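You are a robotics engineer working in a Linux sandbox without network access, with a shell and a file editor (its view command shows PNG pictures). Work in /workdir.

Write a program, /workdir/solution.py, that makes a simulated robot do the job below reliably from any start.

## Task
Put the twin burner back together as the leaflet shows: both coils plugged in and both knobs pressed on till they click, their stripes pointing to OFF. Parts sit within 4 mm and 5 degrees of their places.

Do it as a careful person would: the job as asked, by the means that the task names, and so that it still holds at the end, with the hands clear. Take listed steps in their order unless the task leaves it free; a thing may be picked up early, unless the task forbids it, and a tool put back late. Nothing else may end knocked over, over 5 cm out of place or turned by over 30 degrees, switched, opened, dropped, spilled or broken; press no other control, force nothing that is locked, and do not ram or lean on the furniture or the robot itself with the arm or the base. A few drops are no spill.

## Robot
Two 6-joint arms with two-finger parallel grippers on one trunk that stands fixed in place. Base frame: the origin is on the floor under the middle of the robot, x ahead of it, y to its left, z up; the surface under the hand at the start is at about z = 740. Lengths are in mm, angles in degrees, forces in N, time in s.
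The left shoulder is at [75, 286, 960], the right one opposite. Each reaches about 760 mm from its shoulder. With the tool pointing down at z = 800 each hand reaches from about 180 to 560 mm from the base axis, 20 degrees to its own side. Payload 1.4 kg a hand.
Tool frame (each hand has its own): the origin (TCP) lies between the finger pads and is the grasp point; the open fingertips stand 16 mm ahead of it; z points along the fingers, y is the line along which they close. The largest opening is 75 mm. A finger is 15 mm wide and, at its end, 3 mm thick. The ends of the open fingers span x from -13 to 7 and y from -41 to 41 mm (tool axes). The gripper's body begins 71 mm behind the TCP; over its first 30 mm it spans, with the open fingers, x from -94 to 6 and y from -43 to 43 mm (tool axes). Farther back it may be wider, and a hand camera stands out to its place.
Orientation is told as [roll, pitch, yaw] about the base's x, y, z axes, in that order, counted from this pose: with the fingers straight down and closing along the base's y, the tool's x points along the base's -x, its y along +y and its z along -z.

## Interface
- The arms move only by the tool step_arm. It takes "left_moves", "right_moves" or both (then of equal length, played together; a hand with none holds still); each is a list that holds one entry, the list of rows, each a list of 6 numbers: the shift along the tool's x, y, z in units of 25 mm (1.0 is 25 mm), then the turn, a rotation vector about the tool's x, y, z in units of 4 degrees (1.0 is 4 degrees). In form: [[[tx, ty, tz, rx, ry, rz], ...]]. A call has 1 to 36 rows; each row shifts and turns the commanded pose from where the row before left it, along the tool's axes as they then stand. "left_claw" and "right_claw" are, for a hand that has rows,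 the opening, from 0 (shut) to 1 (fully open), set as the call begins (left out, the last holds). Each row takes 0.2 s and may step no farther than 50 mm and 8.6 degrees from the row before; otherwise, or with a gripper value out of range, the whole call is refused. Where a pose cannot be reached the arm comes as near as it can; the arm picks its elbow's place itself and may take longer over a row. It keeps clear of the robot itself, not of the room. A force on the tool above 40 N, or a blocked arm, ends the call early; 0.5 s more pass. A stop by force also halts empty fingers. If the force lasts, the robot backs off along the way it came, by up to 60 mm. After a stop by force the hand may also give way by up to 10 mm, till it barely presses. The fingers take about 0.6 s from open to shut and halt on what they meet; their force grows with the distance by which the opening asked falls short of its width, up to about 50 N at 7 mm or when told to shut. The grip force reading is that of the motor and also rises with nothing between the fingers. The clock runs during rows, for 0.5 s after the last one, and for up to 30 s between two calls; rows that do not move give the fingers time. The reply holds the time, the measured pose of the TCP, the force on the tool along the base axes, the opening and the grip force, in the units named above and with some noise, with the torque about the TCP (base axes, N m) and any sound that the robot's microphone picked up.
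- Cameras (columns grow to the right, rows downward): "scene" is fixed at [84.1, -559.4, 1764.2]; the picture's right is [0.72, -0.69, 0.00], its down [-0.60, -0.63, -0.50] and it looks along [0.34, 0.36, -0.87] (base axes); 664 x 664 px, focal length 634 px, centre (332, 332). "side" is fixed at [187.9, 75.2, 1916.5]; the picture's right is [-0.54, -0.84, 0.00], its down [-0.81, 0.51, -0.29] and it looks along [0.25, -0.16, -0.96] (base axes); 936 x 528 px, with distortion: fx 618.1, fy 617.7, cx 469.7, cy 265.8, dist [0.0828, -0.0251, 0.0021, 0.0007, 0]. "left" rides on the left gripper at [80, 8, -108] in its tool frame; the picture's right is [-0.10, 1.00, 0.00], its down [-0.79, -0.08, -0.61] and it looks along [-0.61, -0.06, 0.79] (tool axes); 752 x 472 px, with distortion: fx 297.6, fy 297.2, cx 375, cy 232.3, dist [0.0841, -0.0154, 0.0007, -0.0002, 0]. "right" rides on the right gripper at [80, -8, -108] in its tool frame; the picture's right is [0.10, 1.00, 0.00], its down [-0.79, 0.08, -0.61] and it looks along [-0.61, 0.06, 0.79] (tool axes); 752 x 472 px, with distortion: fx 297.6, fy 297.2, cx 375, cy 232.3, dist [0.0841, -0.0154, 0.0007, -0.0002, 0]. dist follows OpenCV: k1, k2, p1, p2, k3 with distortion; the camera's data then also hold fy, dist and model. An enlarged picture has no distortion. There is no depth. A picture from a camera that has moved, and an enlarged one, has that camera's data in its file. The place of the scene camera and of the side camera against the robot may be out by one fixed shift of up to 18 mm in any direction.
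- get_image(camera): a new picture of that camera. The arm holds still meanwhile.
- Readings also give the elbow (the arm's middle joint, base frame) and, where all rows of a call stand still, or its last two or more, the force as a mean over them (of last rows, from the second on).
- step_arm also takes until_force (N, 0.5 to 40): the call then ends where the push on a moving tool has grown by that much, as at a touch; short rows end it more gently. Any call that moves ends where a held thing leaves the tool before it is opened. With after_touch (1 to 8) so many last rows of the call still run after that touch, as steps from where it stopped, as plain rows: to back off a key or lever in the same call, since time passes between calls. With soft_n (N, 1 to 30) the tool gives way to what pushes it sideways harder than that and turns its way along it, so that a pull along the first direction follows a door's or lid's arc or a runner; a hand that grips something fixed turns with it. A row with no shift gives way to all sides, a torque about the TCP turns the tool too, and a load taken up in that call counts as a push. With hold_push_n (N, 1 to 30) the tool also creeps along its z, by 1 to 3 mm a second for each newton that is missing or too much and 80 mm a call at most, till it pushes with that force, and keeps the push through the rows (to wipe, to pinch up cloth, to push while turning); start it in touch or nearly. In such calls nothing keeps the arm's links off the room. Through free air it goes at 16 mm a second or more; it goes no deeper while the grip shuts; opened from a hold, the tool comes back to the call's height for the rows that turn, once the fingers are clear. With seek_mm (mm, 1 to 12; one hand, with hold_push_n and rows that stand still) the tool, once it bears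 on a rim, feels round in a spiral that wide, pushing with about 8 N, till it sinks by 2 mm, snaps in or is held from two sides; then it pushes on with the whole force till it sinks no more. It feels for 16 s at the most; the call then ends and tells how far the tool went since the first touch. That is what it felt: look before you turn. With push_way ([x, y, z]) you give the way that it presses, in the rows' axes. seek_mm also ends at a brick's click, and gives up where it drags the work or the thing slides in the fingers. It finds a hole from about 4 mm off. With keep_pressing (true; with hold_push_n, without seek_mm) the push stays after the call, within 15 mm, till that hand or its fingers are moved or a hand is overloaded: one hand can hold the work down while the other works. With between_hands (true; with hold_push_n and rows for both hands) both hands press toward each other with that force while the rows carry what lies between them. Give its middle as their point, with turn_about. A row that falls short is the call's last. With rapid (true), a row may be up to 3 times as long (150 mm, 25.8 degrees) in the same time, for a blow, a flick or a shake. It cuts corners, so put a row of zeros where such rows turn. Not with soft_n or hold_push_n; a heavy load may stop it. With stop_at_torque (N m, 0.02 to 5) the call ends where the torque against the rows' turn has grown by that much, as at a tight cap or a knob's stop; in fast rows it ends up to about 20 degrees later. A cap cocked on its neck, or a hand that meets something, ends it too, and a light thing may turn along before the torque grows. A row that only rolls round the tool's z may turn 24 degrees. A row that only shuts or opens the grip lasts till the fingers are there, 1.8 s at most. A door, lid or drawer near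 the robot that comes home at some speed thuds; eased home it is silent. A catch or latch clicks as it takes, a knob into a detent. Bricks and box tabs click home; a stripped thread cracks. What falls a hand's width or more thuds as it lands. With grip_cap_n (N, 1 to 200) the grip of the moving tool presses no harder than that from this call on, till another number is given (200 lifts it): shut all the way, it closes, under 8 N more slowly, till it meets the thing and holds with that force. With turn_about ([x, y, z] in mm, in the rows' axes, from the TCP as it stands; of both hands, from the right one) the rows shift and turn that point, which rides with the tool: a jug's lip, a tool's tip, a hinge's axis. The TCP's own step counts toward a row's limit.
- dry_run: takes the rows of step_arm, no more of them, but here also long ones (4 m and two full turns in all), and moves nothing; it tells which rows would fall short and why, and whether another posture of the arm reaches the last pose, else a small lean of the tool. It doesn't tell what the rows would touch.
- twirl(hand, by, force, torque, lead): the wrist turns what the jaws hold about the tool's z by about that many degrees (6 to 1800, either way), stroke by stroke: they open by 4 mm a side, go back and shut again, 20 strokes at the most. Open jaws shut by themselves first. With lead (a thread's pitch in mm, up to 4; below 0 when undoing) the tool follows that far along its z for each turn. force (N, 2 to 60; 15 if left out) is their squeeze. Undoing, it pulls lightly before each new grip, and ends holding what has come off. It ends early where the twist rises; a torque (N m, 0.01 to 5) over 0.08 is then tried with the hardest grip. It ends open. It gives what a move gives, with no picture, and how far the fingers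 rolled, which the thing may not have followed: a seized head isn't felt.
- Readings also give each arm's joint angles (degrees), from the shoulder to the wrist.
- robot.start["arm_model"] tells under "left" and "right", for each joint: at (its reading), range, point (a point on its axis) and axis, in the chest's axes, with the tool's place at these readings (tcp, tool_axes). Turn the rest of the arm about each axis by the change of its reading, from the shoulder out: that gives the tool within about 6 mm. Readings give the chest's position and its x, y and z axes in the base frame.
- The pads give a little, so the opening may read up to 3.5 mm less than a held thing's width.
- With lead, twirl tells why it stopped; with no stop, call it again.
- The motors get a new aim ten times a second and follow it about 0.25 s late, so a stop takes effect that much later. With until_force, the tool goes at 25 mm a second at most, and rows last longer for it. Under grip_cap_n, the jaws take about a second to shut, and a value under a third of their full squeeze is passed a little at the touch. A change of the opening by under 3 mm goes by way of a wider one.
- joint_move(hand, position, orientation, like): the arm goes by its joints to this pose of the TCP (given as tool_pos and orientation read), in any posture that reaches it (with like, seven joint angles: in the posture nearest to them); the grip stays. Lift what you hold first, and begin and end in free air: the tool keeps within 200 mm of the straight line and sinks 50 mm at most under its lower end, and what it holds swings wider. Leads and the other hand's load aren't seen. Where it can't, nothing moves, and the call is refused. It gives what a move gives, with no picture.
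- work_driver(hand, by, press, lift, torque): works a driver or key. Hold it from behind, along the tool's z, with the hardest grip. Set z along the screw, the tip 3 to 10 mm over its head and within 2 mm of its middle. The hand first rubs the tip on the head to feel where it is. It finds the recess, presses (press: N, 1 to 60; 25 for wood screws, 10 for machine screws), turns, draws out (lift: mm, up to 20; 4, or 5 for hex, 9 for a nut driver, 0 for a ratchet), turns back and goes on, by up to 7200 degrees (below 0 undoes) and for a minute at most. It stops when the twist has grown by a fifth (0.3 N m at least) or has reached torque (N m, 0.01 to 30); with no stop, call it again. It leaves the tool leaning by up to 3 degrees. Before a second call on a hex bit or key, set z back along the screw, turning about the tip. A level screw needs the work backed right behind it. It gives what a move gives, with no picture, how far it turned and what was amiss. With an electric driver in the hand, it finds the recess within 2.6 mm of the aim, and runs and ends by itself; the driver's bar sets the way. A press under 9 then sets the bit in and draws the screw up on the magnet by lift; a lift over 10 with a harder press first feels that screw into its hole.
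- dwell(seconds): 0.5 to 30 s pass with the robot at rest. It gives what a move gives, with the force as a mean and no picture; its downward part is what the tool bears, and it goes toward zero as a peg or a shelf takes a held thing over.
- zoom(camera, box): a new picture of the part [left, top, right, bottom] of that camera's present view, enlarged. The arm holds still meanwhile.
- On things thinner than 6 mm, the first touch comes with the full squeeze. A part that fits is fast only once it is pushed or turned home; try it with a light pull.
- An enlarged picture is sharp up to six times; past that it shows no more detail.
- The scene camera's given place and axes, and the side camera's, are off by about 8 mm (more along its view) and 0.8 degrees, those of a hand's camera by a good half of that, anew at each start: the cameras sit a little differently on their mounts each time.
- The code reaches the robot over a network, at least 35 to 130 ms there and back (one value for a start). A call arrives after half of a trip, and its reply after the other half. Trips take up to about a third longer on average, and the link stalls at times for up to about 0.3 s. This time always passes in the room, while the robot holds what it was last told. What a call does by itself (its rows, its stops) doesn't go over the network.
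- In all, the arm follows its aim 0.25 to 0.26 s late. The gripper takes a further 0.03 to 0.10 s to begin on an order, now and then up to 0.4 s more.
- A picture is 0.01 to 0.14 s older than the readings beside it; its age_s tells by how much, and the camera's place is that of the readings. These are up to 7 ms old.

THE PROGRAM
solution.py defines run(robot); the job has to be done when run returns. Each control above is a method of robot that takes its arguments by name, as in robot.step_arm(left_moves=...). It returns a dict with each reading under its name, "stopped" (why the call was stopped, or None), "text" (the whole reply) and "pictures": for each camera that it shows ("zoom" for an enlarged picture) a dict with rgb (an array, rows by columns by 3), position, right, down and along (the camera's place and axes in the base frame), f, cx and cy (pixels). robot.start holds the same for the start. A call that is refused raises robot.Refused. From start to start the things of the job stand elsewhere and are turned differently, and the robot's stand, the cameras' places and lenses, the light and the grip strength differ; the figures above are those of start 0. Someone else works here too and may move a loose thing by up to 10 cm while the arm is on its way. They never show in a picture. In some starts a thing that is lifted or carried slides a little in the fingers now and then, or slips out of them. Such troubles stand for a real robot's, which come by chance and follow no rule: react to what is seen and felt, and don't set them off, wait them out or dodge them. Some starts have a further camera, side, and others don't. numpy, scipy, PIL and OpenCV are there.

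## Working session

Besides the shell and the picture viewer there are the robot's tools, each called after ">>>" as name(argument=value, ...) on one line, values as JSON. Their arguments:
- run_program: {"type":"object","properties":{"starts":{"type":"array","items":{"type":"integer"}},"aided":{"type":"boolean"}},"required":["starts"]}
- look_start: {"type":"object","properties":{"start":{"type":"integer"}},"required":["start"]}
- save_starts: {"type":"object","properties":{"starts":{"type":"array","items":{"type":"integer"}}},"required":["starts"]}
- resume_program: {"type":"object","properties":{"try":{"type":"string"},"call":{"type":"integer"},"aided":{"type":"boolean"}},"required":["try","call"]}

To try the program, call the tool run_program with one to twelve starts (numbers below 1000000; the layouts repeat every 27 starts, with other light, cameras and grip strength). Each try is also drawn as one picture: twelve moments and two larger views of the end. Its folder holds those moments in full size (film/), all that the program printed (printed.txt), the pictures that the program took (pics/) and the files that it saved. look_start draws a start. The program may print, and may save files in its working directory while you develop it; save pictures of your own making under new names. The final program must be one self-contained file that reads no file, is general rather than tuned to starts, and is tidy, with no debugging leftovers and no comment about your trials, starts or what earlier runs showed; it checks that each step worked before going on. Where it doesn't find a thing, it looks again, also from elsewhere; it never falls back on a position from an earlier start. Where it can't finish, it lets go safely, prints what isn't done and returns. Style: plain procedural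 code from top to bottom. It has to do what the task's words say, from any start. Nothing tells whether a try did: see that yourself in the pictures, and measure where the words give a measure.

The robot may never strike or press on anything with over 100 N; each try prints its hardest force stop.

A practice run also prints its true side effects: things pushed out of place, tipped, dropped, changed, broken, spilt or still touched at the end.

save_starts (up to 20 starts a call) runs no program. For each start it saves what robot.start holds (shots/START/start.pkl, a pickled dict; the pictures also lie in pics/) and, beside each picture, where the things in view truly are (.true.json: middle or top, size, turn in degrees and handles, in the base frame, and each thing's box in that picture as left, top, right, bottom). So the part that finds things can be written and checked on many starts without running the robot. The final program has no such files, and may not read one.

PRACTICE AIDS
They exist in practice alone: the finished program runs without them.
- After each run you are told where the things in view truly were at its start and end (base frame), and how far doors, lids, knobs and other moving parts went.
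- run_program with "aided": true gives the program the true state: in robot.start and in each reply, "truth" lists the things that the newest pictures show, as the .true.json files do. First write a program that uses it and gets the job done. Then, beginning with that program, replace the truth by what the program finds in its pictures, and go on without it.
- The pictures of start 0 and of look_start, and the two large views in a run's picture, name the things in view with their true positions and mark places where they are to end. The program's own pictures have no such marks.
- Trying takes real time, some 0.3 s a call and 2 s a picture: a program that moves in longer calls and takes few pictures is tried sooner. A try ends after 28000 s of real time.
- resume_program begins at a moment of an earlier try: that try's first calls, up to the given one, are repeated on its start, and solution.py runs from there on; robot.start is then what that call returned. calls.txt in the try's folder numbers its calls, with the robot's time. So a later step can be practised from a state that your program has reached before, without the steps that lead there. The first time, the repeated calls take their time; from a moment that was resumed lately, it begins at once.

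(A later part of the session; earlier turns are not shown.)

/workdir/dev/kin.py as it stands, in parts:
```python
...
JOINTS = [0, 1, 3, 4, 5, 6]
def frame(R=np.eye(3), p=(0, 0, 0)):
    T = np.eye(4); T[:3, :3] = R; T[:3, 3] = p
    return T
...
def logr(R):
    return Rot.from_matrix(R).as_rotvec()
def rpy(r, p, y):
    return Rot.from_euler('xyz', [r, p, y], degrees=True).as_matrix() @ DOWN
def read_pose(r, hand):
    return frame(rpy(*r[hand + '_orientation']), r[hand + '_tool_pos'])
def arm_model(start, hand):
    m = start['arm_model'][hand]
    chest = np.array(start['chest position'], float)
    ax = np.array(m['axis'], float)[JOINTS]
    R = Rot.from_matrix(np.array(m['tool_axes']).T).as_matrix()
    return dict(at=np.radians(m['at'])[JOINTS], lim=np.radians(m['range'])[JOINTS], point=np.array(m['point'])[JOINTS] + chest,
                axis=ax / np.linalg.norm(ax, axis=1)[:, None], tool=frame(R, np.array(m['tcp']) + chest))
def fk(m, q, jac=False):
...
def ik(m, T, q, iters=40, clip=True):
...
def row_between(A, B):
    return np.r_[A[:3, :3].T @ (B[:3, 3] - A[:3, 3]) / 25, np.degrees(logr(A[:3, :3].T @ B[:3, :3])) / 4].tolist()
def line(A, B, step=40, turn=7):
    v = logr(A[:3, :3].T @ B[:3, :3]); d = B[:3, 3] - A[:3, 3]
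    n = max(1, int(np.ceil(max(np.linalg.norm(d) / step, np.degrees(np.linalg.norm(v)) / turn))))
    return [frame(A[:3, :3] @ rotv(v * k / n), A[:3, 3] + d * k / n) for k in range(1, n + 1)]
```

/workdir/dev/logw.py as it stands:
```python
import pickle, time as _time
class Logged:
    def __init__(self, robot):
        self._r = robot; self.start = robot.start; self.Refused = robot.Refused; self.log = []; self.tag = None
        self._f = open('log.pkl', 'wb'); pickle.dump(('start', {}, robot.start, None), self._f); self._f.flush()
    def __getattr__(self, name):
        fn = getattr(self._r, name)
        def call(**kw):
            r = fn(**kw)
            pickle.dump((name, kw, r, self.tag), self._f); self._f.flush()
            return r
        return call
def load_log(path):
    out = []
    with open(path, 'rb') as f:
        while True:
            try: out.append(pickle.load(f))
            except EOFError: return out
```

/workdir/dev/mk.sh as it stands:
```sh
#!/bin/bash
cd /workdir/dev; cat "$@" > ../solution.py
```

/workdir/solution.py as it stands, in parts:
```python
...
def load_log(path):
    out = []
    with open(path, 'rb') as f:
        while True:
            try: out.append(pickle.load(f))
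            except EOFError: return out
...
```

```bash
cd /workdir/dev; cat > /tmp/a.py <<'EOF'
import sys; sys.path.insert(0,'/workdir/dev')
from kin import *; from logw import *
np.set_printoptions(precision=2,suppress=True,linewidth=200)
import os
for s in (0,2,5):
    print(os.path.getmtime(f'/workdir/runs/004_start{s}/log.pkl')-os.path.getmtime(f'/workdir/runs/004_start{s}/solution.py'), os.path.getmtime(f'/workdir/runs/004_start{s}/log.pkl'))
for s,h in ((0,'left'),(2,'right')):
    L=load_log(f'/workdir/runs/004_start{s}/log.pkl'); st=L[0][2]
    m=arm_model(st,h)
    for n,kw,r,tag in L[1:]:
        if n!='step_arm': continue
        qr=np.radians(r[h+'_joint angles'])[JOINTS]
        T=read_pose(r,h); q,_=ik(m,T,qr); qc,e=ik(m,tag[h],qr)
        _,J=fk(m,q,True); J=J.copy(); J[:3]/=1000
        tau=J.T@np.r_[r.get(h+'_mean force',r[h+'_ft_force']),r[h+'_moment']]
        print(np.degrees(qc), np.degrees(qc-q), np.degrees(q-qr), tau)
EOF
python3 /tmp/a.py
```

```text
123.9415717124939 1797895086.6086876
121.6350212097168 1797895085.1486876
119.48227882385254 1797895083.1886876
[29.56 21.46 97.34 61.19 90.01 19.55] [-0.35  1.26  0.48 -0.8   0.82 -0.75] [-0.09 -0.    0.07 -0.01 -0.02 -0.09] [ 0.31 -0.77 -0.31  0.37 -0.33  0.11]
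[ 26.56  18.46 100.34  58.19  87.01  16.55] [-0.43 -1.65  0.88 -1.23 -1.12 -0.84] [ 0.09  0.01 -0.04 -0.08  0.02 -0.01] [ 0.01 -0.66 -2.47 -1.66 -0.05  0.27]
[27.06 18.96 99.84 58.69 87.51 17.05] [-0.04 -1.18  0.41 -0.82 -0.59 -0.35] [-0.    0.04 -0.06  0.01 -0.01  0.  ] [ 0.01 -0.31 -1.49 -1.08 -0.02  0.09]
[27.56 19.46 99.34 59.19 88.01 17.55] [ 0.31 -0.66 -0.14 -0.29 -0.08  0.2 ] [-0.06  0.02 -0.02 -0.02 -0.01 -0.05] [-0.24  0.26  0.01 -0.15  0.13  0.02]
[28.06 19.96 98.84 59.69 88.51 18.05] [ 0.47 -0.17 -0.6   0.16  0.32  0.56] [-0.01  0.03 -0.06  0.04 -0.01 -0.  ] [-0.43  0.52  0.88  0.41  0.29 -0.15]
[28.56 20.46 98.34 60.19 89.01 18.55] [ 0.64  0.24 -1.04  0.56  0.75  1.03] [ 0.02  0.02 -0.02  0.03 -0.05  0.02] [-0.25  0.87  2.03  1.16  0.2  -0.19]
[29.06 20.96 97.84 60.69 89.51 19.05] [ 0.63  0.83 -1.41  1.06  1.18  0.72] [ 0.03 -0.07  0.06 -0.07 -0.07 -0.07] [-0.25  1.08  2.81  1.71  0.16 -0.26]
[29.56 21.46 97.34 61.19 90.01 19.55] [ 0.4   1.25 -1.29  1.19  0.88  0.7 ] [-0.04  0.02  0.04  0.   -0.07  0.05] [-0.19  1.11  3.27  2.12  0.15 -0.27]
[30.06 21.96 96.84 61.69 90.51 20.05] [ 0.54  1.1  -1.08  1.06  0.93  0.64] [-0.09  0.06  0.03  0.04 -0.03  0.01] [-0.16  1.12  3.29  2.12  0.15 -0.32]
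[30.56 22.46 96.34 62.19 91.01 20.55] [ 0.44  1.26 -1.28  1.11  0.97  0.84] [ 0.02  0.    0.02 -0.12  0.04  0.02] [-0.26  1.08  3.31  2.12  0.16 -0.3 ]
[30.81 22.71 96.09 62.44 91.26 20.8 ] [ 0.39  1.3  -1.26  1.2   0.93  0.49] [ 0.02  0.01 -0.05  0.05  0.02  0.01] [-0.34  1.09  3.32  2.15  0.17 -0.3 ]
[31.06 22.96 95.84 62.69 91.51 21.05] [ 0.64  1.52 -1.47  1.43  1.18  0.74] [0.02 0.04 0.01 0.06 0.02 0.02] [-0.3   1.02  3.18  2.07  0.15 -0.29]
[31.31 23.21 95.59 62.94 91.76 21.3 ] [ 0.52  1.3  -1.23  1.21  1.07  0.82] [-0.01  0.01  0.02  0.03 -0.02 -0.01] [-0.37  1.13  3.35  2.18  0.21 -0.27]
[31.56 23.46 95.34 63.19 92.01 21.55] [ 0.66  1.55 -1.43  1.42  1.32  0.96] [-0.    0.01 -0.02  0.08 -0.02 -0.11] [-0.4   0.84  2.83  1.88  0.24 -0.28]
[31.66 23.56 95.24 63.29 92.11 21.65] [ 0.54  1.07 -1.    1.06  0.97  0.64] [ 0.02  0.09 -0.06  0.04 -0.07  0.02] [-0.3   0.88  2.74  1.83  0.15 -0.29]
[31.76 23.66 95.14 63.39 92.21 21.75] [ 0.62  1.24 -1.15  1.23  1.04  0.71] [ 0.04  0.03  0.09 -0.04 -0.03  0.04] [-0.26  0.66  2.38  1.64  0.14 -0.26]
[31.86 23.76 95.04 63.49 92.31 21.85] [ 0.63  1.34 -1.23  1.31  1.14  0.72] [ 0.03  0.02  0.07 -0.02 -0.03  0.03] [-0.21  0.65  2.18  1.47  0.09 -0.23]
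[31.96 23.86 94.94 63.59 92.41 21.95] [ 0.44  1.48 -1.39  1.45  1.02  0.84] [ 0.01 -0.11  0.13 -0.16 -0.01  0.02] [-0.37  0.72  2.28  1.5   0.15 -0.21]
[32.06 23.96 94.84 63.69 92.51 22.05] [ 0.53  1.57 -1.47  1.55  1.12  0.92] [ 0.03 -0.1   0.12 -0.16 -0.01  0.03] [-0.3   0.74  2.38  1.56  0.13 -0.23]
[32.56 24.46 94.34 64.19 93.01 22.55] [ 0.53  1.48 -1.47  1.22  1.01  0.72] [ 0.02 -0.01  0.01 -0.03 -0.01  0.03] [-0.27  1.12  3.26  2.09  0.14 -0.27]
[32.06 23.96 94.84 63.69 92.51 22.05] [ 0.08  0.97 -0.91  0.67  0.52  0.17] [-0.02 -0.    0.05  0.02 -0.01 -0.01] [-0.11  0.74  2.33  1.53  0.03 -0.17]
[31.56 23.46 95.35 63.19 92.   21.55] [-0.12  0.46 -0.44  0.34  0.07 -0.33] [-0.02  0.    0.09 -0.15 -0.07 -0.02] [ 0.13  0.67  1.81  1.16 -0.07  0.01]
[31.06 22.96 95.84 62.69 91.51 21.05] [-0.39 -0.11  0.25 -0.24 -0.34 -0.7 ] [-0.05  0.07 -0.11  0.03 -0.05 -0.04] [ 0.22 -0.14 -0.09  0.03 -0.12  0.1 ]
[30.56 22.46 96.34 62.19 91.01 20.55] [-0.69 -0.5   0.59 -0.55 -0.8  -0.7 ] [-0.06 -0.04  0.05 -0.06  0.   -0.05] [ 0.39 -0.5  -1.27 -0.77 -0.24  0.2 ]
[30.06 21.96 96.84 61.69 90.51 20.05] [-0.47 -0.99  1.04 -1.05 -1.18 -0.78] [-0.07  0.05  0.    0.04 -0.02 -0.07] [ 0.29 -0.73 -2.03 -1.28 -0.13  0.27]
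[29.56 21.46 97.34 61.19 90.01 19.55] [-0.58 -1.45  0.55 -1.04 -1.2  -0.88] [ 0.04  0.02 -0.01  0.03  0.   -0.06] [ 0.37 -0.56 -2.56 -1.83 -0.2   0.29]
[29.06 20.96 97.84 60.69 89.51 19.05] [-0.6  -1.95  1.02 -1.48 -1.09 -0.69] [-0.04  0.01  0.02 -0.03 -0.01 -0.05] [ 0.31 -0.38 -2.38 -1.85 -0.13  0.29]
[28.56 20.46 98.34 60.19 89.01 18.55] [-0.76 -1.81  0.87 -1.05 -1.39 -1.15] [ 0.01 -0.03  0.17 -0.15 -0.01  0.01] [ 0.21 -0.71 -3.03 -2.17 -0.14  0.28]
[27.56 19.46 99.34 59.19 88.01 17.55] [-0.41 -1.78  0.98 -1.3  -1.02 -0.71] [ 0.07 -0.06  0.07 -0.01  0.03 -0.03] [ 0.11 -0.6  -2.91 -2.12 -0.1   0.27]
[29.56 21.46 97.34 61.19 90.01 19.55] [ 0.39  0.12 -0.98  0.49  0.76  0.89] [-0.03  0.05  0.03  0.    0.04 -0.04] [-0.29  0.68  0.9   0.29  0.16 -0.16]
[ 0.01 39.52 88.49 21.99 90.01  0.  ] [-0.07  1.39 -1.35 -1.35 -1.02 -0.59] [-0.02  0.03  0.04  0.04 -0.07 -0.01] [-0.06  1.1   3.38  2.5   0.09  0.08]
[-2.99 36.52 91.49 18.99 87.01 -3.  ] [-0.13 -1.48  0.54 -1.11 -1.27 -0.79] [ 0.03 -0.    0.05 -0.   -0.02 -0.01] [ 0.31 -0.94 -2.81 -1.88 -0.03  0.14]
[-2.49 37.02 90.99 19.49 87.51 -2.5 ] [ 0.11 -0.98  0.04 -0.61 -0.75 -0.26] [-0.01 -0.   -0.06 -0.   -0.04 -0.04] [-0.22 -0.49 -1.89 -1.29  0.17 -0.01]
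[-1.99 37.52 90.49 19.99 88.01 -2.  ] [ 0.55 -0.47 -0.52 -0.05 -0.29  0.19] [-0.04 -0.01  0.   -0.06 -0.01 -0.08] [-0.49  0.46  0.15 -0.04  0.2  -0.03]
[-1.49 38.02 89.99 20.49 88.51 -1.5 ] [ 0.36  0.07 -1.14  0.53  0.07  0.61] [ 0.04 -0.05  0.13 -0.14  0.04 -0.01] [-0.33  0.55  0.75  0.42  0.1  -0.04]
[-0.99 38.52 89.49 20.99 89.01 -1.  ] [ 0.45  0.49 -1.4   0.88  0.5   0.67] [-0.04  0.03 -0.02  0.01  0.   -0.07] [-0.33  1.47  2.73  1.65  0.08 -0.09]
[-0.49 39.02 88.99 21.49 89.51 -0.5 ] [ 0.49  0.96 -1.91  1.42  0.87  0.78] [ 0.02 -0.04 -0.01 -0.03  0.04  0.02] [-0.5   1.33  2.93  1.87  0.1  -0.12]
[ 0.01 39.52 88.49 21.99 90.01  0.  ] [ 0.45  1.47 -2.01  1.83  0.84  0.72] [-0.04 -0.05 -0.   -0.04 -0.03 -0.02] [-0.54  1.42  3.39  2.2   0.07 -0.13]
[ 0.51 40.02 87.99 22.49 90.51  0.5 ] [ 0.53  1.77 -1.69  1.52  1.02  0.53] [-0.03 -0.05  0.08 -0.13  0.09  0.07] [-0.66  1.42  3.84  2.58  0.18 -0.16]
[ 1.01 40.52 87.49 22.99 91.01  1.  ] [ 0.61  1.62 -1.27  1.05  1.35  0.92] [-0.    0.   -0.04  0.04 -0.05 -0.02] [-0.38  1.21  3.67  2.51  0.06 -0.11]
[ 1.26 40.77 87.24 23.24 91.26  1.25] [ 0.38  1.67 -1.37  1.15  0.81  0.67] [-0.02 -0.1   0.11 -0.11  0.04 -0.02] [-0.55  1.26  3.6   2.45  0.12 -0.16]
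[ 1.51 41.02 86.99 23.49 91.51  1.5 ] [ 0.49  1.75 -1.38  1.22  0.89  0.8 ] [ 0.02  0.07 -0.04  0.07  0.01  0.  ] [-0.45  0.95  3.46  2.47  0.04 -0.17]
[ 1.76 41.27 86.74 23.74 91.76  1.75] [ 0.58  1.83 -1.56  1.47  1.01  0.82] [ 0.08  0.04 -0.1   0.07  0.04  0.03] [-0.4   0.88  3.24  2.33  0.07 -0.15]
[ 2.01 41.52 86.49 23.99 92.01  2.  ] [ 0.52  1.6  -1.22  1.    0.93  0.63] [-0.02  0.02 -0.09  0.09  0.08  0.07] [-0.59  1.13  3.46  2.46  0.13 -0.16]
[ 2.11 41.62 86.39 24.09 92.11  2.1 ] [ 0.55  1.75 -1.44  1.27  1.03  0.75] [-0.04 -0.03  0.03 -0.08 -0.03  0.05] [-0.69  0.65  2.72  2.01  0.16 -0.13]
[ 2.21 41.72 86.29 24.19 92.21  2.2 ] [ 0.64  1.83 -1.51  1.36  1.18  0.93] [-0.04 -0.01  0.09 -0.07 -0.08 -0.13] [-0.57  0.41  2.22  1.69  0.14 -0.14]
[ 2.31 41.82 86.19 24.29 92.31  2.3 ] [ 0.43  1.93 -1.61  1.45  0.98  0.68] [ 0.07 -0.01  0.1  -0.06  0.02  0.03] [-0.62  0.51  2.34  1.71  0.16 -0.18]
[ 2.41 41.92 86.09 24.39 92.41  2.4 ] [ 0.49  2.   -1.67  1.55  0.96  0.56] [ 0.02  0.02  0.06 -0.06  0.04  0.04] [-0.65  0.53  2.61  1.95  0.12 -0.15]
[ 2.51 42.02 85.99 24.49 92.51  2.5 ] [ 0.37  1.69 -1.51  1.37  0.72  0.73] [ 0.03  0.03 -0.11  0.12 -0.01 -0.03] [-0.72  1.13  3.56  2.52  0.15 -0.15]
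[ 3.01 42.52 85.49 24.99 93.01  3.  ] [ 0.43  1.64 -1.41  1.31  0.87  0.57] [-0.02 -0.02  0.   -0.12  0.03  0.04] [-0.64  1.33  3.68  2.53  0.14 -0.14]
[ 2.51 42.02 85.99 24.49 92.51  2.5 ] [ 0.02  1.15 -0.86  0.75  0.42  0.14] [-0.01 -0.03 -0.05 -0.06 -0.01 -0.04] [-0.3   0.5   2.06  1.5   0.08 -0.07]
[ 2.01 41.52 86.49 23.99 92.01  2.  ] [-0.21  0.66 -0.35  0.24  0.05 -0.3 ] [ 0.02  0.06  0.04 -0.05 -0.04 -0.  ] [ 0.21 -0.51 -0.19  0.05 -0.1   0.08]
[ 1.51 41.02 86.99 23.49 91.51  1.5 ] [-0.66  0.17  0.15 -0.28 -0.43 -0.75] [ 0.07  0.05  0.04 -0.03  0.03 -0.05] [ 0.49 -0.59 -0.95 -0.55 -0.19  0.14]
[ 1.01 40.52 87.49 22.99 91.01  1.  ] [-0.38 -0.28  0.64 -0.8  -0.75 -0.74] [-0.01  0.    0.05 -0.01 -0.05 -0.06] [ 0.47 -1.27 -2.42 -1.5  -0.1   0.15]
[ 0.51 40.02 87.99 22.49 90.51  0.5 ] [-0.55 -0.73  0.21 -0.81 -1.09 -0.6 ] [-0.05 -0.05  0.07 -0.   -0.11 -0.1 ] [ 0.79 -1.11 -2.8  -1.84 -0.18  0.12]
[ 0.01 39.52 88.49 21.99 90.01  0.  ] [-0.45 -1.2   0.59 -1.11 -1.1  -0.75] [ 0.06  0.02  0.09 -0.1   0.01 -0.05] [ 0.44 -0.84 -2.72 -1.9  -0.09  0.12]
[-0.49 39.02 88.99 21.49 89.51 -0.5 ] [-0.6  -1.68  0.72 -1.34 -1.14 -0.76] [ 0.01 -0.    0.07 -0.07 -0.05  0.07] [ 0.75 -0.77 -3.06 -2.21 -0.17  0.13]
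[-0.99 38.52 89.49 20.99 89.01 -1.  ] [-0.6  -2.16  0.61 -1.35 -1.16 -0.74] [ 0.01  0.08 -0.02  0.04  0.06 -0.06] [ 0.47 -0.42 -3.   -2.27 -0.06  0.15]
[-1.99 37.52 90.49 19.99 88.01 -2.  ] [-0.33 -2.13  0.81 -1.19 -0.87 -0.72] [ 0.03 -0.04 -0.02 -0.02 -0.02  0.02] [ 0.61 -0.71 -3.42 -2.48 -0.1   0.13]
[ 0.01 39.52 88.49 21.99 90.01  0.  ] [ 0.59 -0.22 -1.19  0.8   0.84  0.78] [ 0.01  0.04 -0.02 -0.01  0.07 -0.08] [-0.4   1.08  1.21  0.59  0.13 -0.16]
[ 18.98  15.46 105.44  59.11  90.     8.98] [-0.38  0.92  0.95 -1.42  0.84 -0.88] [-0.03  0.05 -0.02 -0.07 -0.04  0.07] [ 0.31 -0.73 -0.58  0.22 -0.34  0.13]
[ 15.98  12.46 108.44  56.11  87.     5.98] [-0.49 -1.46  0.91 -1.23 -1.13 -0.9 ] [ 0.08  0.02  0.02 -0.07 -0.07 -0.02] [ 0.12 -0.55 -2.56 -1.76 -0.05  0.16]
[ 16.48  12.96 107.94  56.61  87.5    6.48] [-0.1  -0.97  0.36 -0.66 -0.63 -0.4 ] [ 0.09  0.03 -0.02 -0.04  0.03 -0.01] [ 0.03 -0.33 -1.8  -1.28  0.03  0.11]
[ 16.98  13.46 107.44  57.11  88.     6.98] [ 0.13 -0.5  -0.06 -0.31 -0.22  0.03] [ 0.05  0.07 -0.1   0.02  0.02  0.05] [-0.19  0.11 -0.87 -0.82  0.14 -0.03]
[ 17.48  13.96 106.94  57.61  88.5    7.48] [ 0.52 -0.05 -0.63  0.09  0.2   0.51] [-0.03  0.02 -0.04  0.01 -0.   -0.03] [-0.37  0.45  1.03  0.51  0.28 -0.17]
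[ 17.98  14.46 106.44  58.11  89.     7.98] [ 0.58  0.39 -1.08  0.61  0.7   0.88] [ 0.    0.07 -0.08 -0.   -0.    0.  ] [-0.29  0.63  1.57  0.84  0.17 -0.17]
[ 18.48  14.96 105.94  58.61  89.5    8.48] [ 0.56  0.88 -1.01  0.94  0.94  0.96] [ 0.02 -0.01  0.05 -0.03  0.06  0.02] [-0.32  0.91  2.6   1.53  0.18 -0.21]
[ 18.98  15.46 105.44  59.11  90.     8.98] [ 0.76  1.05 -0.93  0.87  1.27  0.95] [ 0.03  0.01 -0.03 -0.06 -0.08  0.03] [-0.26  0.79  2.68  1.68  0.2  -0.2 ]
[ 19.48  15.96 104.94  59.61  90.5    9.48] [ 0.66  1.12 -1.18  1.04  1.03  0.96] [ 0.02  0.05  0.01 -0.04  0.06  0.02] [-0.39  0.92  2.85  1.74  0.18 -0.2 ]
[ 19.98  16.46 104.44  60.11  91.     9.98] [ 0.61  1.28 -1.37  1.29  0.97  0.71] [-0.02 -0.01  0.01  0.02 -0.07 -0.02] [-0.23  0.89  2.84  1.78  0.08 -0.19]
[ 20.23  16.71 104.19  60.36  91.25  10.23] [ 0.57  1.24 -1.36  1.33  1.05  0.97] [-0.03  0.07 -0.05  0.02 -0.   -0.03] [-0.39  0.9   2.79  1.69  0.19 -0.25]
[ 20.48  16.96 103.94  60.61  91.5   10.48] [ 0.7   1.3  -1.25  1.09  1.16  0.9 ] [ 0.09  0.07 -0.02  0.02 -0.06 -0.01] [-0.42  0.88  2.83  1.76  0.23 -0.19]
[ 20.73  17.21 103.69  60.86  91.75  10.73] [ 0.67  1.1  -1.07  1.03  1.26  1.17] [ 0.07  0.12 -0.05  0.03 -0.01 -0.03] [-0.27  0.89  2.78  1.7   0.1  -0.19]
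[ 20.98  17.46 103.44  61.11  92.    10.98] [ 0.49  1.25 -1.27  1.11  0.94  0.69] [-0.01  0.01  0.1  -0.1  -0.05 -0.01] [-0.39  0.76  2.8   1.81  0.16 -0.21]
[ 21.08  17.56 103.34  61.21  92.1   11.08] [ 0.58  1.33 -1.33  1.2   1.04  0.78] [ 0.    0.04  0.07 -0.09 -0.05 -0.  ] [-0.35  0.83  2.72  1.69  0.13 -0.18]
[ 21.18  17.66 103.24  61.31  92.2   11.18] [ 0.67  1.41 -1.38  1.27  1.14  0.87] [ 0.01 -0.04  0.02 -0.06 -0.05  0.01] [-0.27  0.91  2.8   1.75  0.09 -0.2 ]
[ 21.28  17.76 103.14  61.41  92.3   11.28] [ 0.68  1.21 -1.27  1.13  1.1   0.98] [ 0.01 -0.04  0.01 -0.02 -0.    0.01] [-0.35  0.9   2.9   1.8   0.15 -0.21]
[ 21.38  17.86 103.04  61.51  92.4   11.38] [ 0.77  1.29 -1.32  1.2   1.2   1.07] [ 0.02 -0.02  0.06  0.01 -0.    0.02] [-0.33  0.89  2.84  1.79  0.15 -0.21]
[ 21.48  17.96 102.94  61.61  92.5   11.48] [ 0.35  0.98 -0.94  0.92  0.86  0.55] [ 0.03  0.08 -0.03 -0.01 -0.06  0.03] [-0.28  0.73  2.75  1.81  0.15 -0.23]
[ 21.98  18.46 102.44  62.11  93.    11.98] [ 0.65  1.22 -1.29  1.19  1.22  1.05] [ 0.03  0.04  0.02  0.02 -0.02 -0.07] [-0.34  0.86  2.79  1.74  0.16 -0.22]
[ 21.48  17.96 102.94  61.61  92.5   11.48] [ 0.24  0.71 -0.7   0.61  0.72  0.53] [ 0.05  0.15 -0.07 -0.01 -0.02  0.05] [-0.09  0.52  1.66  1.04  0.01 -0.09]
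[ 20.98  17.46 103.44  61.11  92.    10.98] [-0.16  0.22 -0.18  0.09  0.22  0.04] [ 0.04  0.15 -0.08  0.02 -0.02  0.04] [-0.01  0.5   1.35  0.81 -0.05 -0.1 ]
[ 20.48  16.96 103.94  60.61  91.5   10.48] [-0.47 -0.24  0.31 -0.32 -0.2  -0.37] [ 0.06  0.1  -0.07  0.03 -0.    0.06] [ 0.19  0.05  0.11  0.06 -0.15  0.07]
[ 19.98  16.46 104.44  60.11  91.     9.98] [-0.48 -0.65  0.74 -0.72 -0.63 -0.68] [ 0.07  0.02 -0.    0.03  0.03  0.07] [ 0.45 -0.32 -0.91 -0.54 -0.27  0.2 ]
[ 19.48  15.96 104.94  59.61  90.5    9.48] [-0.36 -1.09  0.91 -1.11 -1.   -0.86] [ 0.04  0.06 -0.07  0.02  0.    0.04] [ 0.42 -0.63 -2.04 -1.29 -0.17  0.18]
[ 18.98  15.46 105.44  59.11  90.     8.98] [-0.59 -1.53  0.75 -0.98 -1.32 -0.89] [ 0.08  0.09 -0.01 -0.01  0.02  0.07] [ 0.37 -0.59 -2.66 -1.86 -0.23  0.24]
[ 18.48  14.96 105.94  58.61  89.5    8.48] [-0.58 -1.65  0.83 -1.09 -1.09 -0.58] [ 0.06  0.11 -0.09  0.   -0.02  0.06] [ 0.41 -0.48 -2.49 -1.74 -0.2   0.21]
[ 17.98  14.46 106.44  58.11  89.     7.98] [-0.73 -1.5   0.92 -1.28 -1.27 -1.03] [ 0.01  0.06  0.02 -0.02 -0.03  0.11] [ 0.31 -0.54 -2.65 -1.88 -0.13  0.19]
[ 16.98  13.46 107.44  57.11  88.     6.98] [-0.64 -1.68  1.07 -1.29 -1.31 -0.75] [ 0.03  0.05 -0.03 -0.   -0.1  -0.07] [ 0.27 -0.54 -2.64 -1.89 -0.17  0.23]
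[ 18.98  15.46 105.44  59.11  90.     8.98] [ 0.48  0.22 -0.99  0.55  0.64  0.78] [ 0.01  0.04  0.02 -0.05 -0.04  0.01] [-0.32  0.67  1.2   0.49  0.21 -0.17]
[ 0.02 39.53 88.51 21.98 90.01  0.02] [-0.25  1.53 -1.34 -1.49 -0.16 -0.66] [-0.03 -0.01  0.04 -0.03  0.07 -0.02] [ 0.21  1.    3.27  2.43 -0.1   0.11]
[-2.98 36.53 91.51 18.98 87.01 -2.98] [-0.06 -1.35  1.28 -1.78 -0.99 -0.83] [-0.02 -0.02 -0.07  0.05 -0.01  0.04] [ 0.24 -0.69 -2.26 -1.53 -0.04  0.1 ]
[-2.48 37.03 91.01 19.48 87.51 -2.48] [ 0.2  -0.82  0.48 -0.81 -0.55 -0.28] [ 0.03 -0.05  0.03 -0.02  0.06  0.  ] [-0.17 -0.57 -2.1  -1.44  0.11  0.03]
[-1.98 37.53 90.51 19.98 88.01 -1.98] [ 0.63 -0.32 -0.14 -0.18 -0.08  0.16] [-0.01 -0.05  0.15 -0.14 -0.01 -0.05] [-0.36  0.65  0.8   0.41  0.15 -0.05]
[-1.48 38.03 90.01 20.48 88.51 -1.48] [ 0.51  0.09 -0.5   0.17  0.35  0.56] [ 0.01  0.04  0.01  0.   -0.04  0.06] [-0.45  1.01  1.9   1.13  0.16 -0.12]
[-0.98 38.53 89.51 20.98 89.01 -0.98] [ 0.42  0.57 -0.77  0.67  0.7   0.64] [ 0.    0.06 -0.02  0.    0.01  0.08] [-0.42  1.36  3.05  1.94  0.08 -0.15]
[-0.48 39.03 89.01 21.48 89.51 -0.48] [ 0.56  1.03 -1.23  1.17  1.12  1.  ] [ 0.06  0.   -0.06  0.   -0.01  0.02] [-0.3   1.04  2.74  1.81  0.02 -0.1 ]
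[ 0.02 39.53 88.51 21.98 90.01  0.02] [ 0.56  1.53 -1.39  1.46  1.05  0.9 ] [ 0.07  0.    0.    0.02 -0.04  0.02] [-0.62  1.09  3.35  2.3   0.14 -0.13]
[ 0.52 40.03 88.01 22.48 90.51  0.52] [ 0.63  1.49 -1.18  1.39  1.17  0.78] [-0.01  0.04 -0.01 -0.11  0.04  0.04] [-0.39  1.01  3.25  2.24  0.06 -0.15]
[ 1.02 40.53 87.51 22.98 91.01  1.02] [ 0.29  1.44 -1.16  1.12  0.69  0.64] [ 0.03 -0.01  0.07 -0.04  0.02  0.07] [-0.56  1.01  3.46  2.42  0.14 -0.12]
[ 1.27 40.78 87.26 23.23 91.26  1.27] [ 0.5   1.67 -1.32  1.3   0.92  0.86] [ 0.07  0.01  0.18 -0.17  0.04  0.1 ] [-0.45  0.55  2.64  1.92  0.1  -0.16]
[ 1.52 41.03 87.01 23.48 91.51  1.52] [ 0.59  1.53 -1.1   0.87  1.05  0.71] [ 0.03  0.   -0.09  0.1  -0.04  0.  ] [-0.63  1.31  3.61  2.5   0.13 -0.12]
[ 1.77 41.28 86.76 23.73 91.76  1.77] [ 0.6   1.7  -1.35  1.19  1.18  0.93] [ 0.07  0.07  0.    0.04 -0.02  0.04] [-0.57  0.65  2.49  1.8   0.12 -0.12]
[ 2.02 41.53 86.51 23.98 92.01  2.02] [ 0.5   1.58 -1.35  1.16  0.81  0.78] [ 0.03  0.05  0.06  0.02 -0.   -0.06] [-0.63  1.35  3.66  2.5   0.14 -0.17]
[ 2.12 41.63 86.41 24.08 92.11  2.12] [ 0.52  1.63 -1.38  1.22  0.83  0.73] [-0.   -0.01 -0.02  0.06 -0.02 -0.01] [-0.6   1.18  3.41  2.35  0.13 -0.18]
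[ 2.22 41.73 86.31 24.18 92.21  2.22] [ 0.59  1.7  -1.39  1.27  0.91  0.79] [ 0.03  0.03 -0.1   0.11  0.    0.02] [-0.73  1.07  3.23  2.23  0.18 -0.21]
[ 2.32 41.83 86.21 24.28 92.31  2.32] [ 0.62  1.75 -1.53  1.46  0.98  0.84] [-0.   -0.02  0.04  0.02  0.03  0.08] [-0.64  0.93  3.23  2.3   0.15 -0.18]
[ 2.42 41.93 86.11 24.38 92.41  2.42] [ 0.53  1.83 -1.62  1.57  1.03  0.86] [-0.01 -0.    0.03  0.01 -0.02 -0.04] [-0.59  0.85  2.88  2.06  0.11 -0.17]
[ 2.52 42.03 86.01 24.48 92.51  2.52] [ 0.48  1.73 -1.43  1.17  0.92  0.91] [ 0.04 -0.   -0.06  0.   -0.01  0.01] [-0.36  1.22  3.56  2.46  0.05 -0.15]
[ 3.02 42.53 85.51 24.98 93.01  3.02] [ 0.35  1.64 -1.34  1.34  0.78  0.76] [ 0.07 -0.01  0.05 -0.07  0.03  0.06] [-0.32  1.21  3.54  2.48  0.06 -0.13]
[ 2.52 42.03 86.01 24.48 92.51  2.52] [ 0.05  1.15 -0.77  0.76  0.42  0.35] [-0.03 -0.02 -0.03 -0.08 -0.02 -0.03] [ 0.09  0.89  2.63  1.84 -0.03 -0.05]
[ 2.02 41.53 86.51 23.98 92.01  2.02] [-0.23  0.68 -0.22  0.19 -0.02 -0.05] [ 0.05  0.05  0.03 -0.01  0.03 -0.03] [ 0.24  0.44  1.55  1.12 -0.05  0.03]
[ 1.52 41.03 87.01 23.48 91.51  1.52] [-0.56  0.19  0.32 -0.36 -0.53 -0.57] [ 0.08  0.04 -0.01  0.03  0.04  0.09] [ 0.55 -0.57 -0.78 -0.42 -0.16  0.12]
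[ 1.02 40.53 87.51 22.98 91.01  1.02] [-0.45 -0.26  0.46 -0.74 -0.88 -0.63] [-0.03 -0.02  0.05 -0.08 -0.01  0.04] [ 0.65 -0.93 -1.86 -1.16 -0.17  0.14]
[ 0.52 40.03 88.01 22.48 90.51  0.52] [-0.6  -0.82  1.08 -1.39 -1.36 -0.73] [ 0.02  0.05 -0.07  0.07 -0.03  0.05] [ 0.5  -0.65 -1.6  -1.06 -0.13  0.16]
[ 0.02 39.53 88.51 21.98 90.01  0.02] [-0.44 -1.26  0.27 -0.81 -1.   -0.56] [-0.04 -0.01  0.04 -0.01 -0.09 -0.02] [ 0.47 -0.56 -2.39 -1.69 -0.08  0.14]
[-0.48 39.03 89.01 21.48 89.51 -0.48] [-0.67 -1.73  0.84 -1.41 -1.38 -0.83] [-0.01  0.06 -0.13  0.08 -0.02  0.05] [ 0.61  0.03 -1.61 -1.32 -0.15  0.17]
[-0.98 38.53 89.51 20.98 89.01 -0.98] [-0.41 -2.07  0.67 -1.11 -1.01 -0.66] [ 0.03 -0.   -0.07  0.08  0.02  0.07] [ 0.69 -0.53 -3.07 -2.29 -0.15  0.14]
[-1.98 37.53 90.51 19.98 88.01 -1.98] [-0.4  -2.05  0.81 -1.16 -1.26 -0.7 ] [ 0.02 -0.02 -0.    0.04  0.07  0.01] [ 0.26 -0.53 -3.12 -2.3  -0.01  0.11]
[ 0.02 39.53 88.51 21.98 90.01  0.02] [ 0.46 -0.16 -1.25  0.91  0.58  0.84] [ 0.06  0.08 -0.04  0.07  0.03  0.08] [-0.33  1.16  1.5   0.76  0.13 -0.13]
```

```bash
cd /workdir; ls runs/004_start0/pics; cat > dev/mont.py <<'EOF'
import sys, cv2, numpy as np
def mont(files, out, cols=2, w=None):
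    ims=[cv2.imread(f) if isinstance(f,str) else f for f in files]
    w=w or max(i.shape[1] for i in ims)
    ims=[cv2.resize(i,(w,int(i.shape[0]*w/i.shape[1])),interpolation=cv2.INTER_AREA) for i in ims]
    h=max(i.shape[0] for i in ims)
    ims=[np.pad(i,((0,h-i.shape[0]),(0,0),(0,0))) for i in ims]
    while len(ims)%cols: ims.append(ims[0]*0)
    cv2.imwrite(out,np.vstack([np.hstack(ims[i:i+cols]) for i in range(0,len(ims),cols)]))
if __name__=='__main__':
    mont(sys.argv[3:],'/tmp/m.png',int(sys.argv[1]),int(sys.argv[2]) or None)
EOF
python3 dev/mont.py 2 0 $(ls runs/004_start0/pics/*.png | grep -v 000_)
```

```text
000_left.json
000_left.png
000_right.json
000_right.png
000_scene.json
000_scene.png
000_side.json
000_side.png
037_left.json
037_left.png
038_right.json
038_right.png
075_left.json
075_left.png
077_right.json
077_right.png
```

View /tmp/m.png

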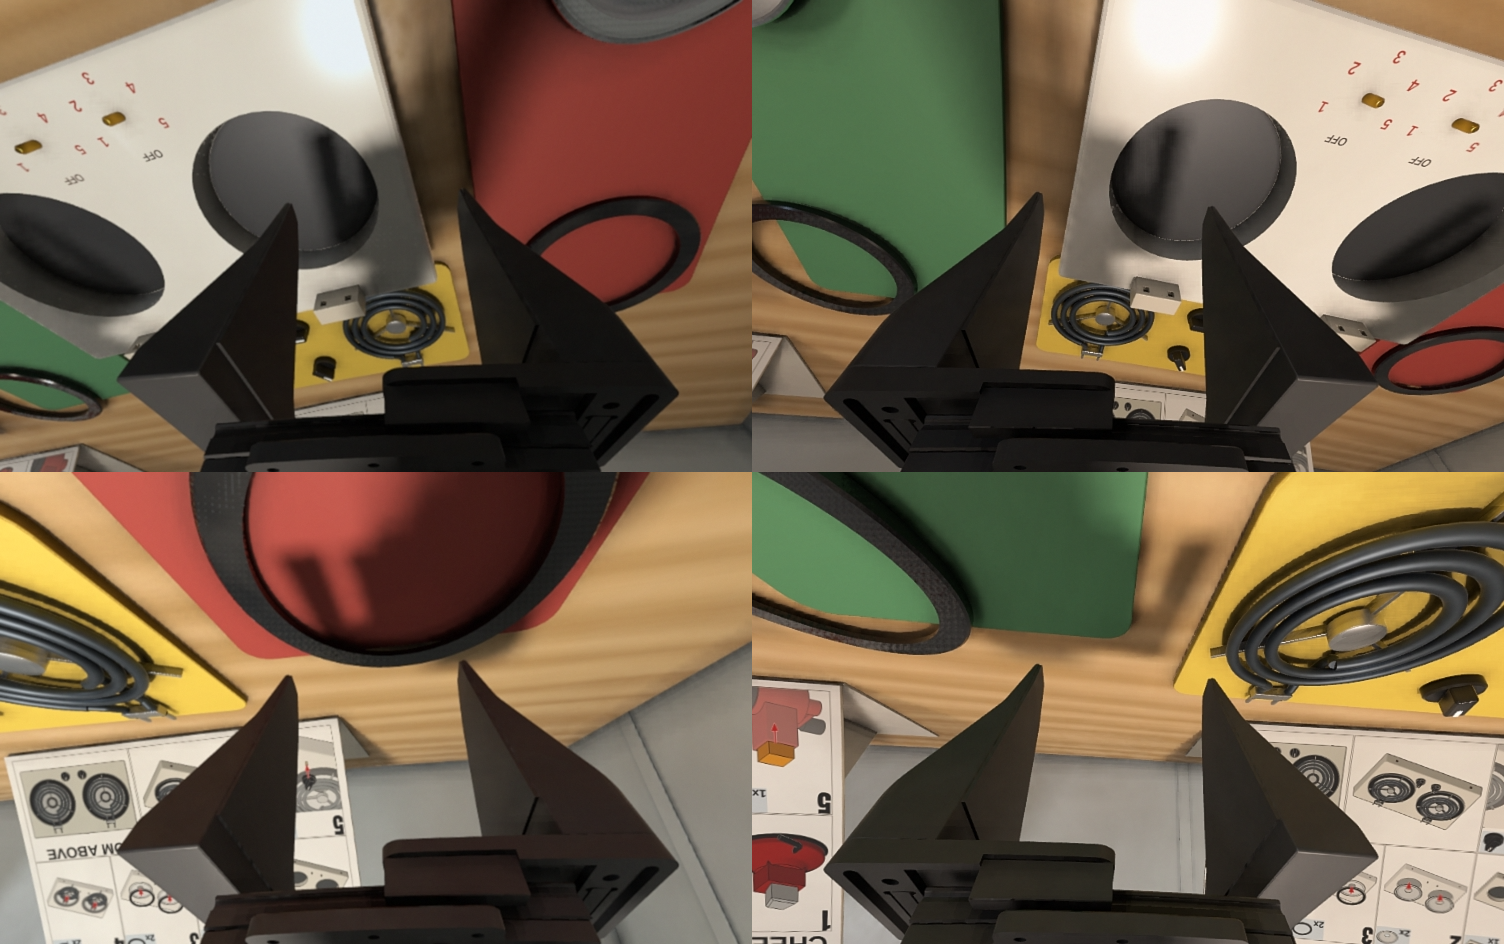

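```bash
cd /workdir/dev; cat > mov0.py <<'EOF'
import cv2
H = ('left', 'right')
class Dev:
    def __init__(s, robot):
        s.robot = Logged(robot); s.M = {h: arm_model(robot.start, h) for h in H}
        s.cmd = {h: read_pose(robot.start, h) for h in H}; s.r = robot.start
    def go(s, tg, still=1, step=40, **kw):
        paths = {h: line(s.cmd[h], tg[h], step) for h in tg}
        n = max(len(p) for p in paths.values()) + still
        for h in tg:
            p = [s.cmd[h]] + paths[h] + [tg[h]] * (n - len(paths[h]))
            kw[h + '_moves'] = [[row_between(a, b) for a, b in zip(p, p[1:])]]
            s.cmd[h] = tg[h]
        s.robot.tag = {h: s.cmd[h].copy() for h in H}
        s.r = s.robot.step_arm(**kw)
        if s.r['stopped']: print('stopped', s.r['stopped'])
        return s.r
    def q(s, h):
        return ik(s.M[h], read_pose(s.r, h), np.radians(s.r[h + '_joint angles'])[JOINTS])[0]
    def ok(s, h, T):
        return ik(s.M[h], T, s.q(h), 100)[1] < 0.5
    def zoom_at(s, cam, pic, p, half):
        u = proj(pic, np.array([p], float))[0]; z = (np.array(p) - pic['position']) @ pic['along']
        hh, ww = pic['rgb'].shape[:2]
        b = max(half * pic['f'] / z, hh / 12); a = b * ww / hh
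        u = np.clip(u, [a, b], [ww - a, hh - b])
        return s.robot.zoom(camera=cam, box=[int(u[0] - a), int(u[1] - b), int(u[0] + a), int(u[1] + b)])
def proj(pic, P):
    X = (P - pic['position']) @ np.array([pic['right'], pic['down'], pic['along']]).T
    x, y = X[:, 0] / X[:, 2], X[:, 1] / X[:, 2]
    if 'dist' in pic:
        k1, k2, p1, p2, k3 = pic['dist']; r2 = x * x + y * y; k = 1 + r2 * (k1 + r2 * (k2 + r2 * k3))
        x, y = x * k + 2 * p1 * x * y + p2 * (r2 + 2 * x * x), y * k + p1 * (r2 + 2 * y * y) + 2 * p2 * x * y
    return np.c_[x * pic['f'] + pic['cx'], y * pic.get('fy', pic['f']) + pic['cy']]
def things(r, name):
    return sorted([t for t in r['truth'] if t['name'] == name], key=lambda t: -t['centre'][1])
EOF
cat > e2.py <<'EOF'
def run(robot):
    d = Dev(robot); st = robot.start
    B = np.array(things(st, 'twin burner base')[0]['centre'])
    park = {'left': frame(rpy(0, 0, 60), [200, 560, 1050]), 'right': frame(rpy(0, 0, -60), [200, -560, 1050])}
    d.go(park, 2)
    for cam in ('side', 'scene'):
        pic = d.robot.get_image(camera=cam)['pictures'][cam]
        d.zoom_at(cam, pic, B, 220)
        for p in ([-80, 0, 15], [100, 95, 25], [100, -95, 25], [0, 95, 15], [0, -95, 15]):
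            d.zoom_at(cam, pic, B + p, 90)
        for n in ('drip bowl', 'trim ring', 'heating coil', 'heat knob'):
            for t in things(st, n):
                d.zoom_at(cam, pic, t['centre'], 100 if n != 'heat knob' else 20)
    rng = np.random.default_rng(1)
    for h, sg in (('left', 1), ('right', -1)):
        k = 0
        while k < 22:
            tgt = B + [rng.uniform(-60, 80), sg * rng.uniform(-40, 110), 15]
            R = rpy(rng.uniform(-12, 12), rng.uniform(-30, 15), 0); R = Rot.from_euler('z', rng.uniform(-100, 100) - sg * 30, degrees=True).as_matrix() @ R
            view = R @ np.array([-0.4, 0, 0.92])
            T = frame(R, tgt - view * rng.uniform(200, 330) - R @ [80, 0, -108])
            if T[2, 3] < 860 or T[0, 3] < 240 or not d.ok(h, T) or (T[:3, :3] @ [80, 0, -108] + T[:3, 3])[0] < 190: continue
            if np.degrees(np.linalg.norm(logr(d.cmd[h][:3, :3].T @ R))) > 130: continue
            k += 1
            d.go({h: T}, 2)
            d.robot.get_image(camera=h)
        d.go({h: frame(rpy(0, 0, 0), [300, sg * 300, 1000])}, 0)
        d.go({h: park[h]}, 0)
EOF
./mk.sh kin.py logw.py mov0.py e2.py
cat > /tmp/a.py <<'EOF'
import pickle, numpy as np, cv2
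np.set_printoptions(precision=3,suppress=True,linewidth=200)
import sys; sys.path.insert(0,'/workdir/dev')
from kin import *
crops=[]
for s in range(20):
    d=pickle.load(open(f'/workdir/shots/{s}/start.pkl','rb'))
    p=d['pictures']['left']; T=read_pose(d,'left')
    if s<6: print(T[:3,:3].T@(p['position']-T[:3,3]), T[:3,:3].T@p['along'], T[:3,:3].T@p['right'], p['cx'],p['cy'],p['dist'],d['left_width'])
    crops.append(cv2.resize(p['rgb'][170:250,260:500,::-1],None,fx=2,fy=2))
from mont import mont
mont(crops,'/tmp/m.png',4)
EOF
python3 /tmp/a.py
```

```text
[  79.353    7.371 -108.348] [-0.609 -0.06   0.791] [-0.098  0.995  0.   ] 375.0 232.3 [ 0.084 -0.015  0.001 -0.     0.   ] 75.2
[  80.901    8.242 -108.97 ] [-0.61 -0.06  0.79] [-0.097  0.995  0.001] 375.0 232.3 [ 0.084 -0.015  0.001 -0.     0.   ] 75.2
[  79.29     8.208 -108.491] [-0.608 -0.06   0.791] [-0.098  0.995  0.   ] 375.0 232.3 [ 0.084 -0.015  0.001 -0.     0.   ] 74.7
[  80.06     6.897 -108.401] [-0.61  -0.059  0.79 ] [-0.097  0.995  0.   ] 375.0 232.3 [ 0.084 -0.015  0.001 -0.     0.   ] 74.9
[  80.369    8.981 -108.761] [-0.611 -0.06   0.79 ] [-0.099  0.995 -0.001] 375.0 232.3 [ 0.084 -0.015  0.001 -0.     0.   ] 75.1
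[  79.28     7.326 -108.398] [-0.61  -0.059  0.79 ] [-0.097  0.995 -0.   ] 375.0 232.3 [ 0.084 -0.015  0.001 -0.     0.   ] 75.0
```

>>> run_program(starts=[0,12,17,19], aided=true)

```text
start 0: the program ran to its end; ended at 130 s after 123 calls; force stops 0; side effects: none; picture: runs/005_start0/film.png
truly, at the start (base frame, mm): twin burner base middle [357.0, -40.0, 775.0], turned -90.0 degrees; drip bowl middle [255.0, 327.0, 759.0], turned 157.0 degrees; trim ring middle [550.0, 320.0, 752.0], turned -114.0 degrees; drip bowl middle [266.0, -470.0, 759.0], turned -107.0 degrees; trim ring middle [577.0, -479.0, 750.0], turned 78.0 degrees; heating coil middle [596.0, 87.0, 755.0], turned -90.0 degrees; heat knob middle [556.0, -43.0, 759.0], turned -2.0 degrees; heating coil middle [596.0, -167.0, 755.0], turned -90.0 degrees; heat knob middle [645.0, -40.0, 759.0], turned -55.0 degrees; green cutting board middle [420.0, -405.0, 744.0], turned -89.0 degrees; red cutting board middle [420.0, 313.0, 744.0], turned -90.0 degrees; grater crank middle [506.0, -645.0, 752.0], turned 162.0 degrees; yellow cutting board middle [600.0, -40.0, 744.0], turned -90.0 degrees
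truly, at the end (base frame, mm): twin burner base middle [357.0, -40.0, 775.0], turned -90.0 degrees; drip bowl middle [255.0, 327.0, 759.0], turned 157.0 degrees; trim ring middle [550.0, 320.0, 752.0], turned -114.0 degrees; drip bowl middle [266.0, -470.0, 759.0], turned -107.0 degrees; trim ring middle [577.0, -479.0, 750.0], turned 78.0 degrees; heating coil middle [596.0, 87.0, 755.0], turned -90.0 degrees; heat knob middle [556.0, -43.0, 759.0], turned -2.0 degrees; heating coil middle [596.0, -167.0, 755.0], turned -90.0 degrees; heat knob middle [645.0, -40.0, 759.0], turned -55.0 degrees; green cutting board middle [420.0, -405.0, 744.0], turned -89.0 degrees; red cutting board middle [420.0, 313.0, 744.0], turned -90.0 degrees; grater crank middle [506.0, -645.0, 752.0], turned 162.0 degrees; grater housing middle [620.0, -660.0, 816.0], turned -90.0 degrees

start 12: the program ran to its end; ended at 137 s after 123 calls; force stops 0; side effects: none; picture: runs/005_start12/film.png
truly, at the start (base frame, mm): twin burner base middle [357.0, 60.0, 775.0], turned -90.0 degrees; drip bowl middle [270.0, 488.0, 759.0], turned -134.0 degrees; trim ring middle [516.0, 425.0, 752.0], turned -83.0 degrees; drip bowl middle [258.0, -282.0, 759.0], turned 57.0 degrees; trim ring middle [467.0, -369.0, 752.0], turned -179.0 degrees; heating coil middle [596.0, 187.0, 755.0], turned -90.0 degrees; heat knob middle [560.0, 66.0, 759.0], turned 21.0 degrees; heating coil middle [596.0, -67.0, 755.0], turned -90.0 degrees; heat knob middle [667.0, 46.0, 759.0], turned 102.0 degrees; green cutting board middle [420.0, -283.0, 744.0], turned -91.0 degrees; red cutting board middle [423.0, 414.0, 744.0], turned -83.0 degrees; yellow cutting board middle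 [600.0, 60.0, 744.0], turned -90.0 degrees
truly, at the end (base frame, mm): twin burner base middle [357.0, 60.0, 775.0], turned -90.0 degrees; drip bowl middle [270.0, 488.0, 759.0], turned -134.0 degrees; trim ring middle [516.0, 425.0, 752.0], turned -83.0 degrees; drip bowl middle [258.0, -282.0, 759.0], turned 57.0 degrees; trim ring middle [467.0, -369.0, 752.0], turned -179.0 degrees; heating coil middle [596.0, 187.0, 755.0], turned -90.0 degrees; heat knob middle [560.0, 66.0, 759.0], turned 21.0 degrees; heating coil middle [596.0, -67.0, 755.0], turned -90.0 degrees; heat knob middle [667.0, 46.0, 759.0], turned 102.0 degrees; green cutting board middle [420.0, -283.0, 744.0], turned -91.0 degrees; red cutting board middle [423.0, 414.0, 744.0], turned -83.0 degrees; yellow cutting board middle [600.0, 60.0, 744.0], turned -90.0 degrees; grater crank middle [506.0, -545.0, 752.0], turned 162.0 degrees; grater housing middle [620.0, -560.0, 816.0], turned -90.0 degrees

start 17: the program ran to its end; ended at 125 s after 123 calls; force stops 0; side effects: none; picture: runs/005_start17/film.png
truly, at the start (base frame, mm): twin burner base middle [357.0, -40.0, 775.0], turned -90.0 degrees; drip bowl middle [285.0, 379.0, 759.0], turned 3.0 degrees; trim ring middle [521.0, 396.0, 752.0], turned 36.0 degrees; drip bowl middle [288.0, -361.0, 759.0], turned 117.0 degrees; trim ring middle [597.0, -365.0, 752.0], turned -80.0 degrees; heating coil middle [596.0, 87.0, 755.0], turned -90.0 degrees; heat knob middle [542.0, -51.0, 759.0], turned 96.0 degrees; heating coil middle [596.0, -167.0, 755.0], turned -90.0 degrees; heat knob middle [659.0, -63.0, 759.0], turned 79.0 degrees; red cutting board middle [427.0, 300.0, 744.0], turned -88.0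 degrees; green cutting board middle [431.0, -370.0, 744.0], turned -89.0 degrees; yellow cutting board middle [600.0, -40.0, 744.0], turned -90.0 degrees
truly, at the end (base frame, mm): twin burner base middle [357.0, -40.0, 775.0], turned -90.0 degrees; drip bowl middle [285.0, 379.0, 759.0], turned 3.0 degrees; trim ring middle [521.0, 396.0, 752.0], turned 36.0 degrees; drip bowl middle [288.0, -361.0, 759.0], turned 117.0 degrees; trim ring middle [597.0, -365.0, 752.0], turned -80.0 degrees; heating coil middle [596.0, 87.0, 755.0], turned -90.0 degrees; heat knob middle [542.0, -51.0, 759.0], turned 96.0 degrees; heating coil middle [596.0, -167.0, 755.0], turned -90.0 degrees; heat knob middle [659.0, -63.0, 759.0], turned 79.0 degrees; yellow cutting board middle [600.0, -40.0, 744.0], turned -90.0 degrees; red cutting board middle [427.0, 300.0, 744.0], turned -88.0 degrees; green cutting board middle [431.0, -370.0, 744.0], turned -89.0 degrees

start 19: the program ran to its end; ended at 139 s after 123 calls; force stops 0; side effects: none; picture: runs/005_start19/film.png
truly, at the start (base frame, mm): twin burner base middle [357.0, -40.0, 775.0], turned -90.0 degrees; drip bowl middle [366.0, 384.0, 759.0], turned 178.0 degrees; trim ring middle [569.0, 315.0, 752.0], turned 83.0 degrees; drip bowl middle [318.0, -425.0, 759.0], turned 162.0 degrees; trim ring middle [566.0, -399.0, 752.0], turned -23.0 degrees; heating coil middle [596.0, 87.0, 755.0], turned -90.0 degrees; heat knob middle [586.0, -62.0, 759.0], turned 69.0 degrees; heating coil middle [596.0, -167.0, 755.0], turned -90.0 degrees; heat knob middle [409.0, 196.0, 759.0], turned -18.0 degrees; red cutting board middle [430.0, 285.0, 744.0], turned -90.0 degrees; green cutting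 board middle [435.0, -374.0, 744.0], turned -88.0 degrees; yellow cutting board middle [600.0, -40.0, 744.0], turned -90.0 degrees
truly, at the end (base frame, mm): twin burner base middle [357.0, -40.0, 775.0], turned -90.0 degrees; drip bowl middle [366.0, 384.0, 759.0], turned 178.0 degrees; trim ring middle [569.0, 315.0, 752.0], turned 83.0 degrees; drip bowl middle [318.0, -425.0, 759.0], turned 162.0 degrees; trim ring middle [566.0, -399.0, 752.0], turned -23.0 degrees; heating coil middle [596.0, 87.0, 755.0], turned -90.0 degrees; heat knob middle [586.0, -62.0, 759.0], turned 69.0 degrees; heating coil middle [596.0, -167.0, 755.0], turned -90.0 degrees; heat knob middle [409.0, 196.0, 759.0], turned -18.0 degrees; red cutting board middle [430.0, 285.0, 744.0], turned -90.0 degrees; green cutting board middle [435.0, -374.0, 744.0], turned -88.0 degrees; grater crank middle [506.0, -645.0, 752.0], turned 162.0 degrees
```

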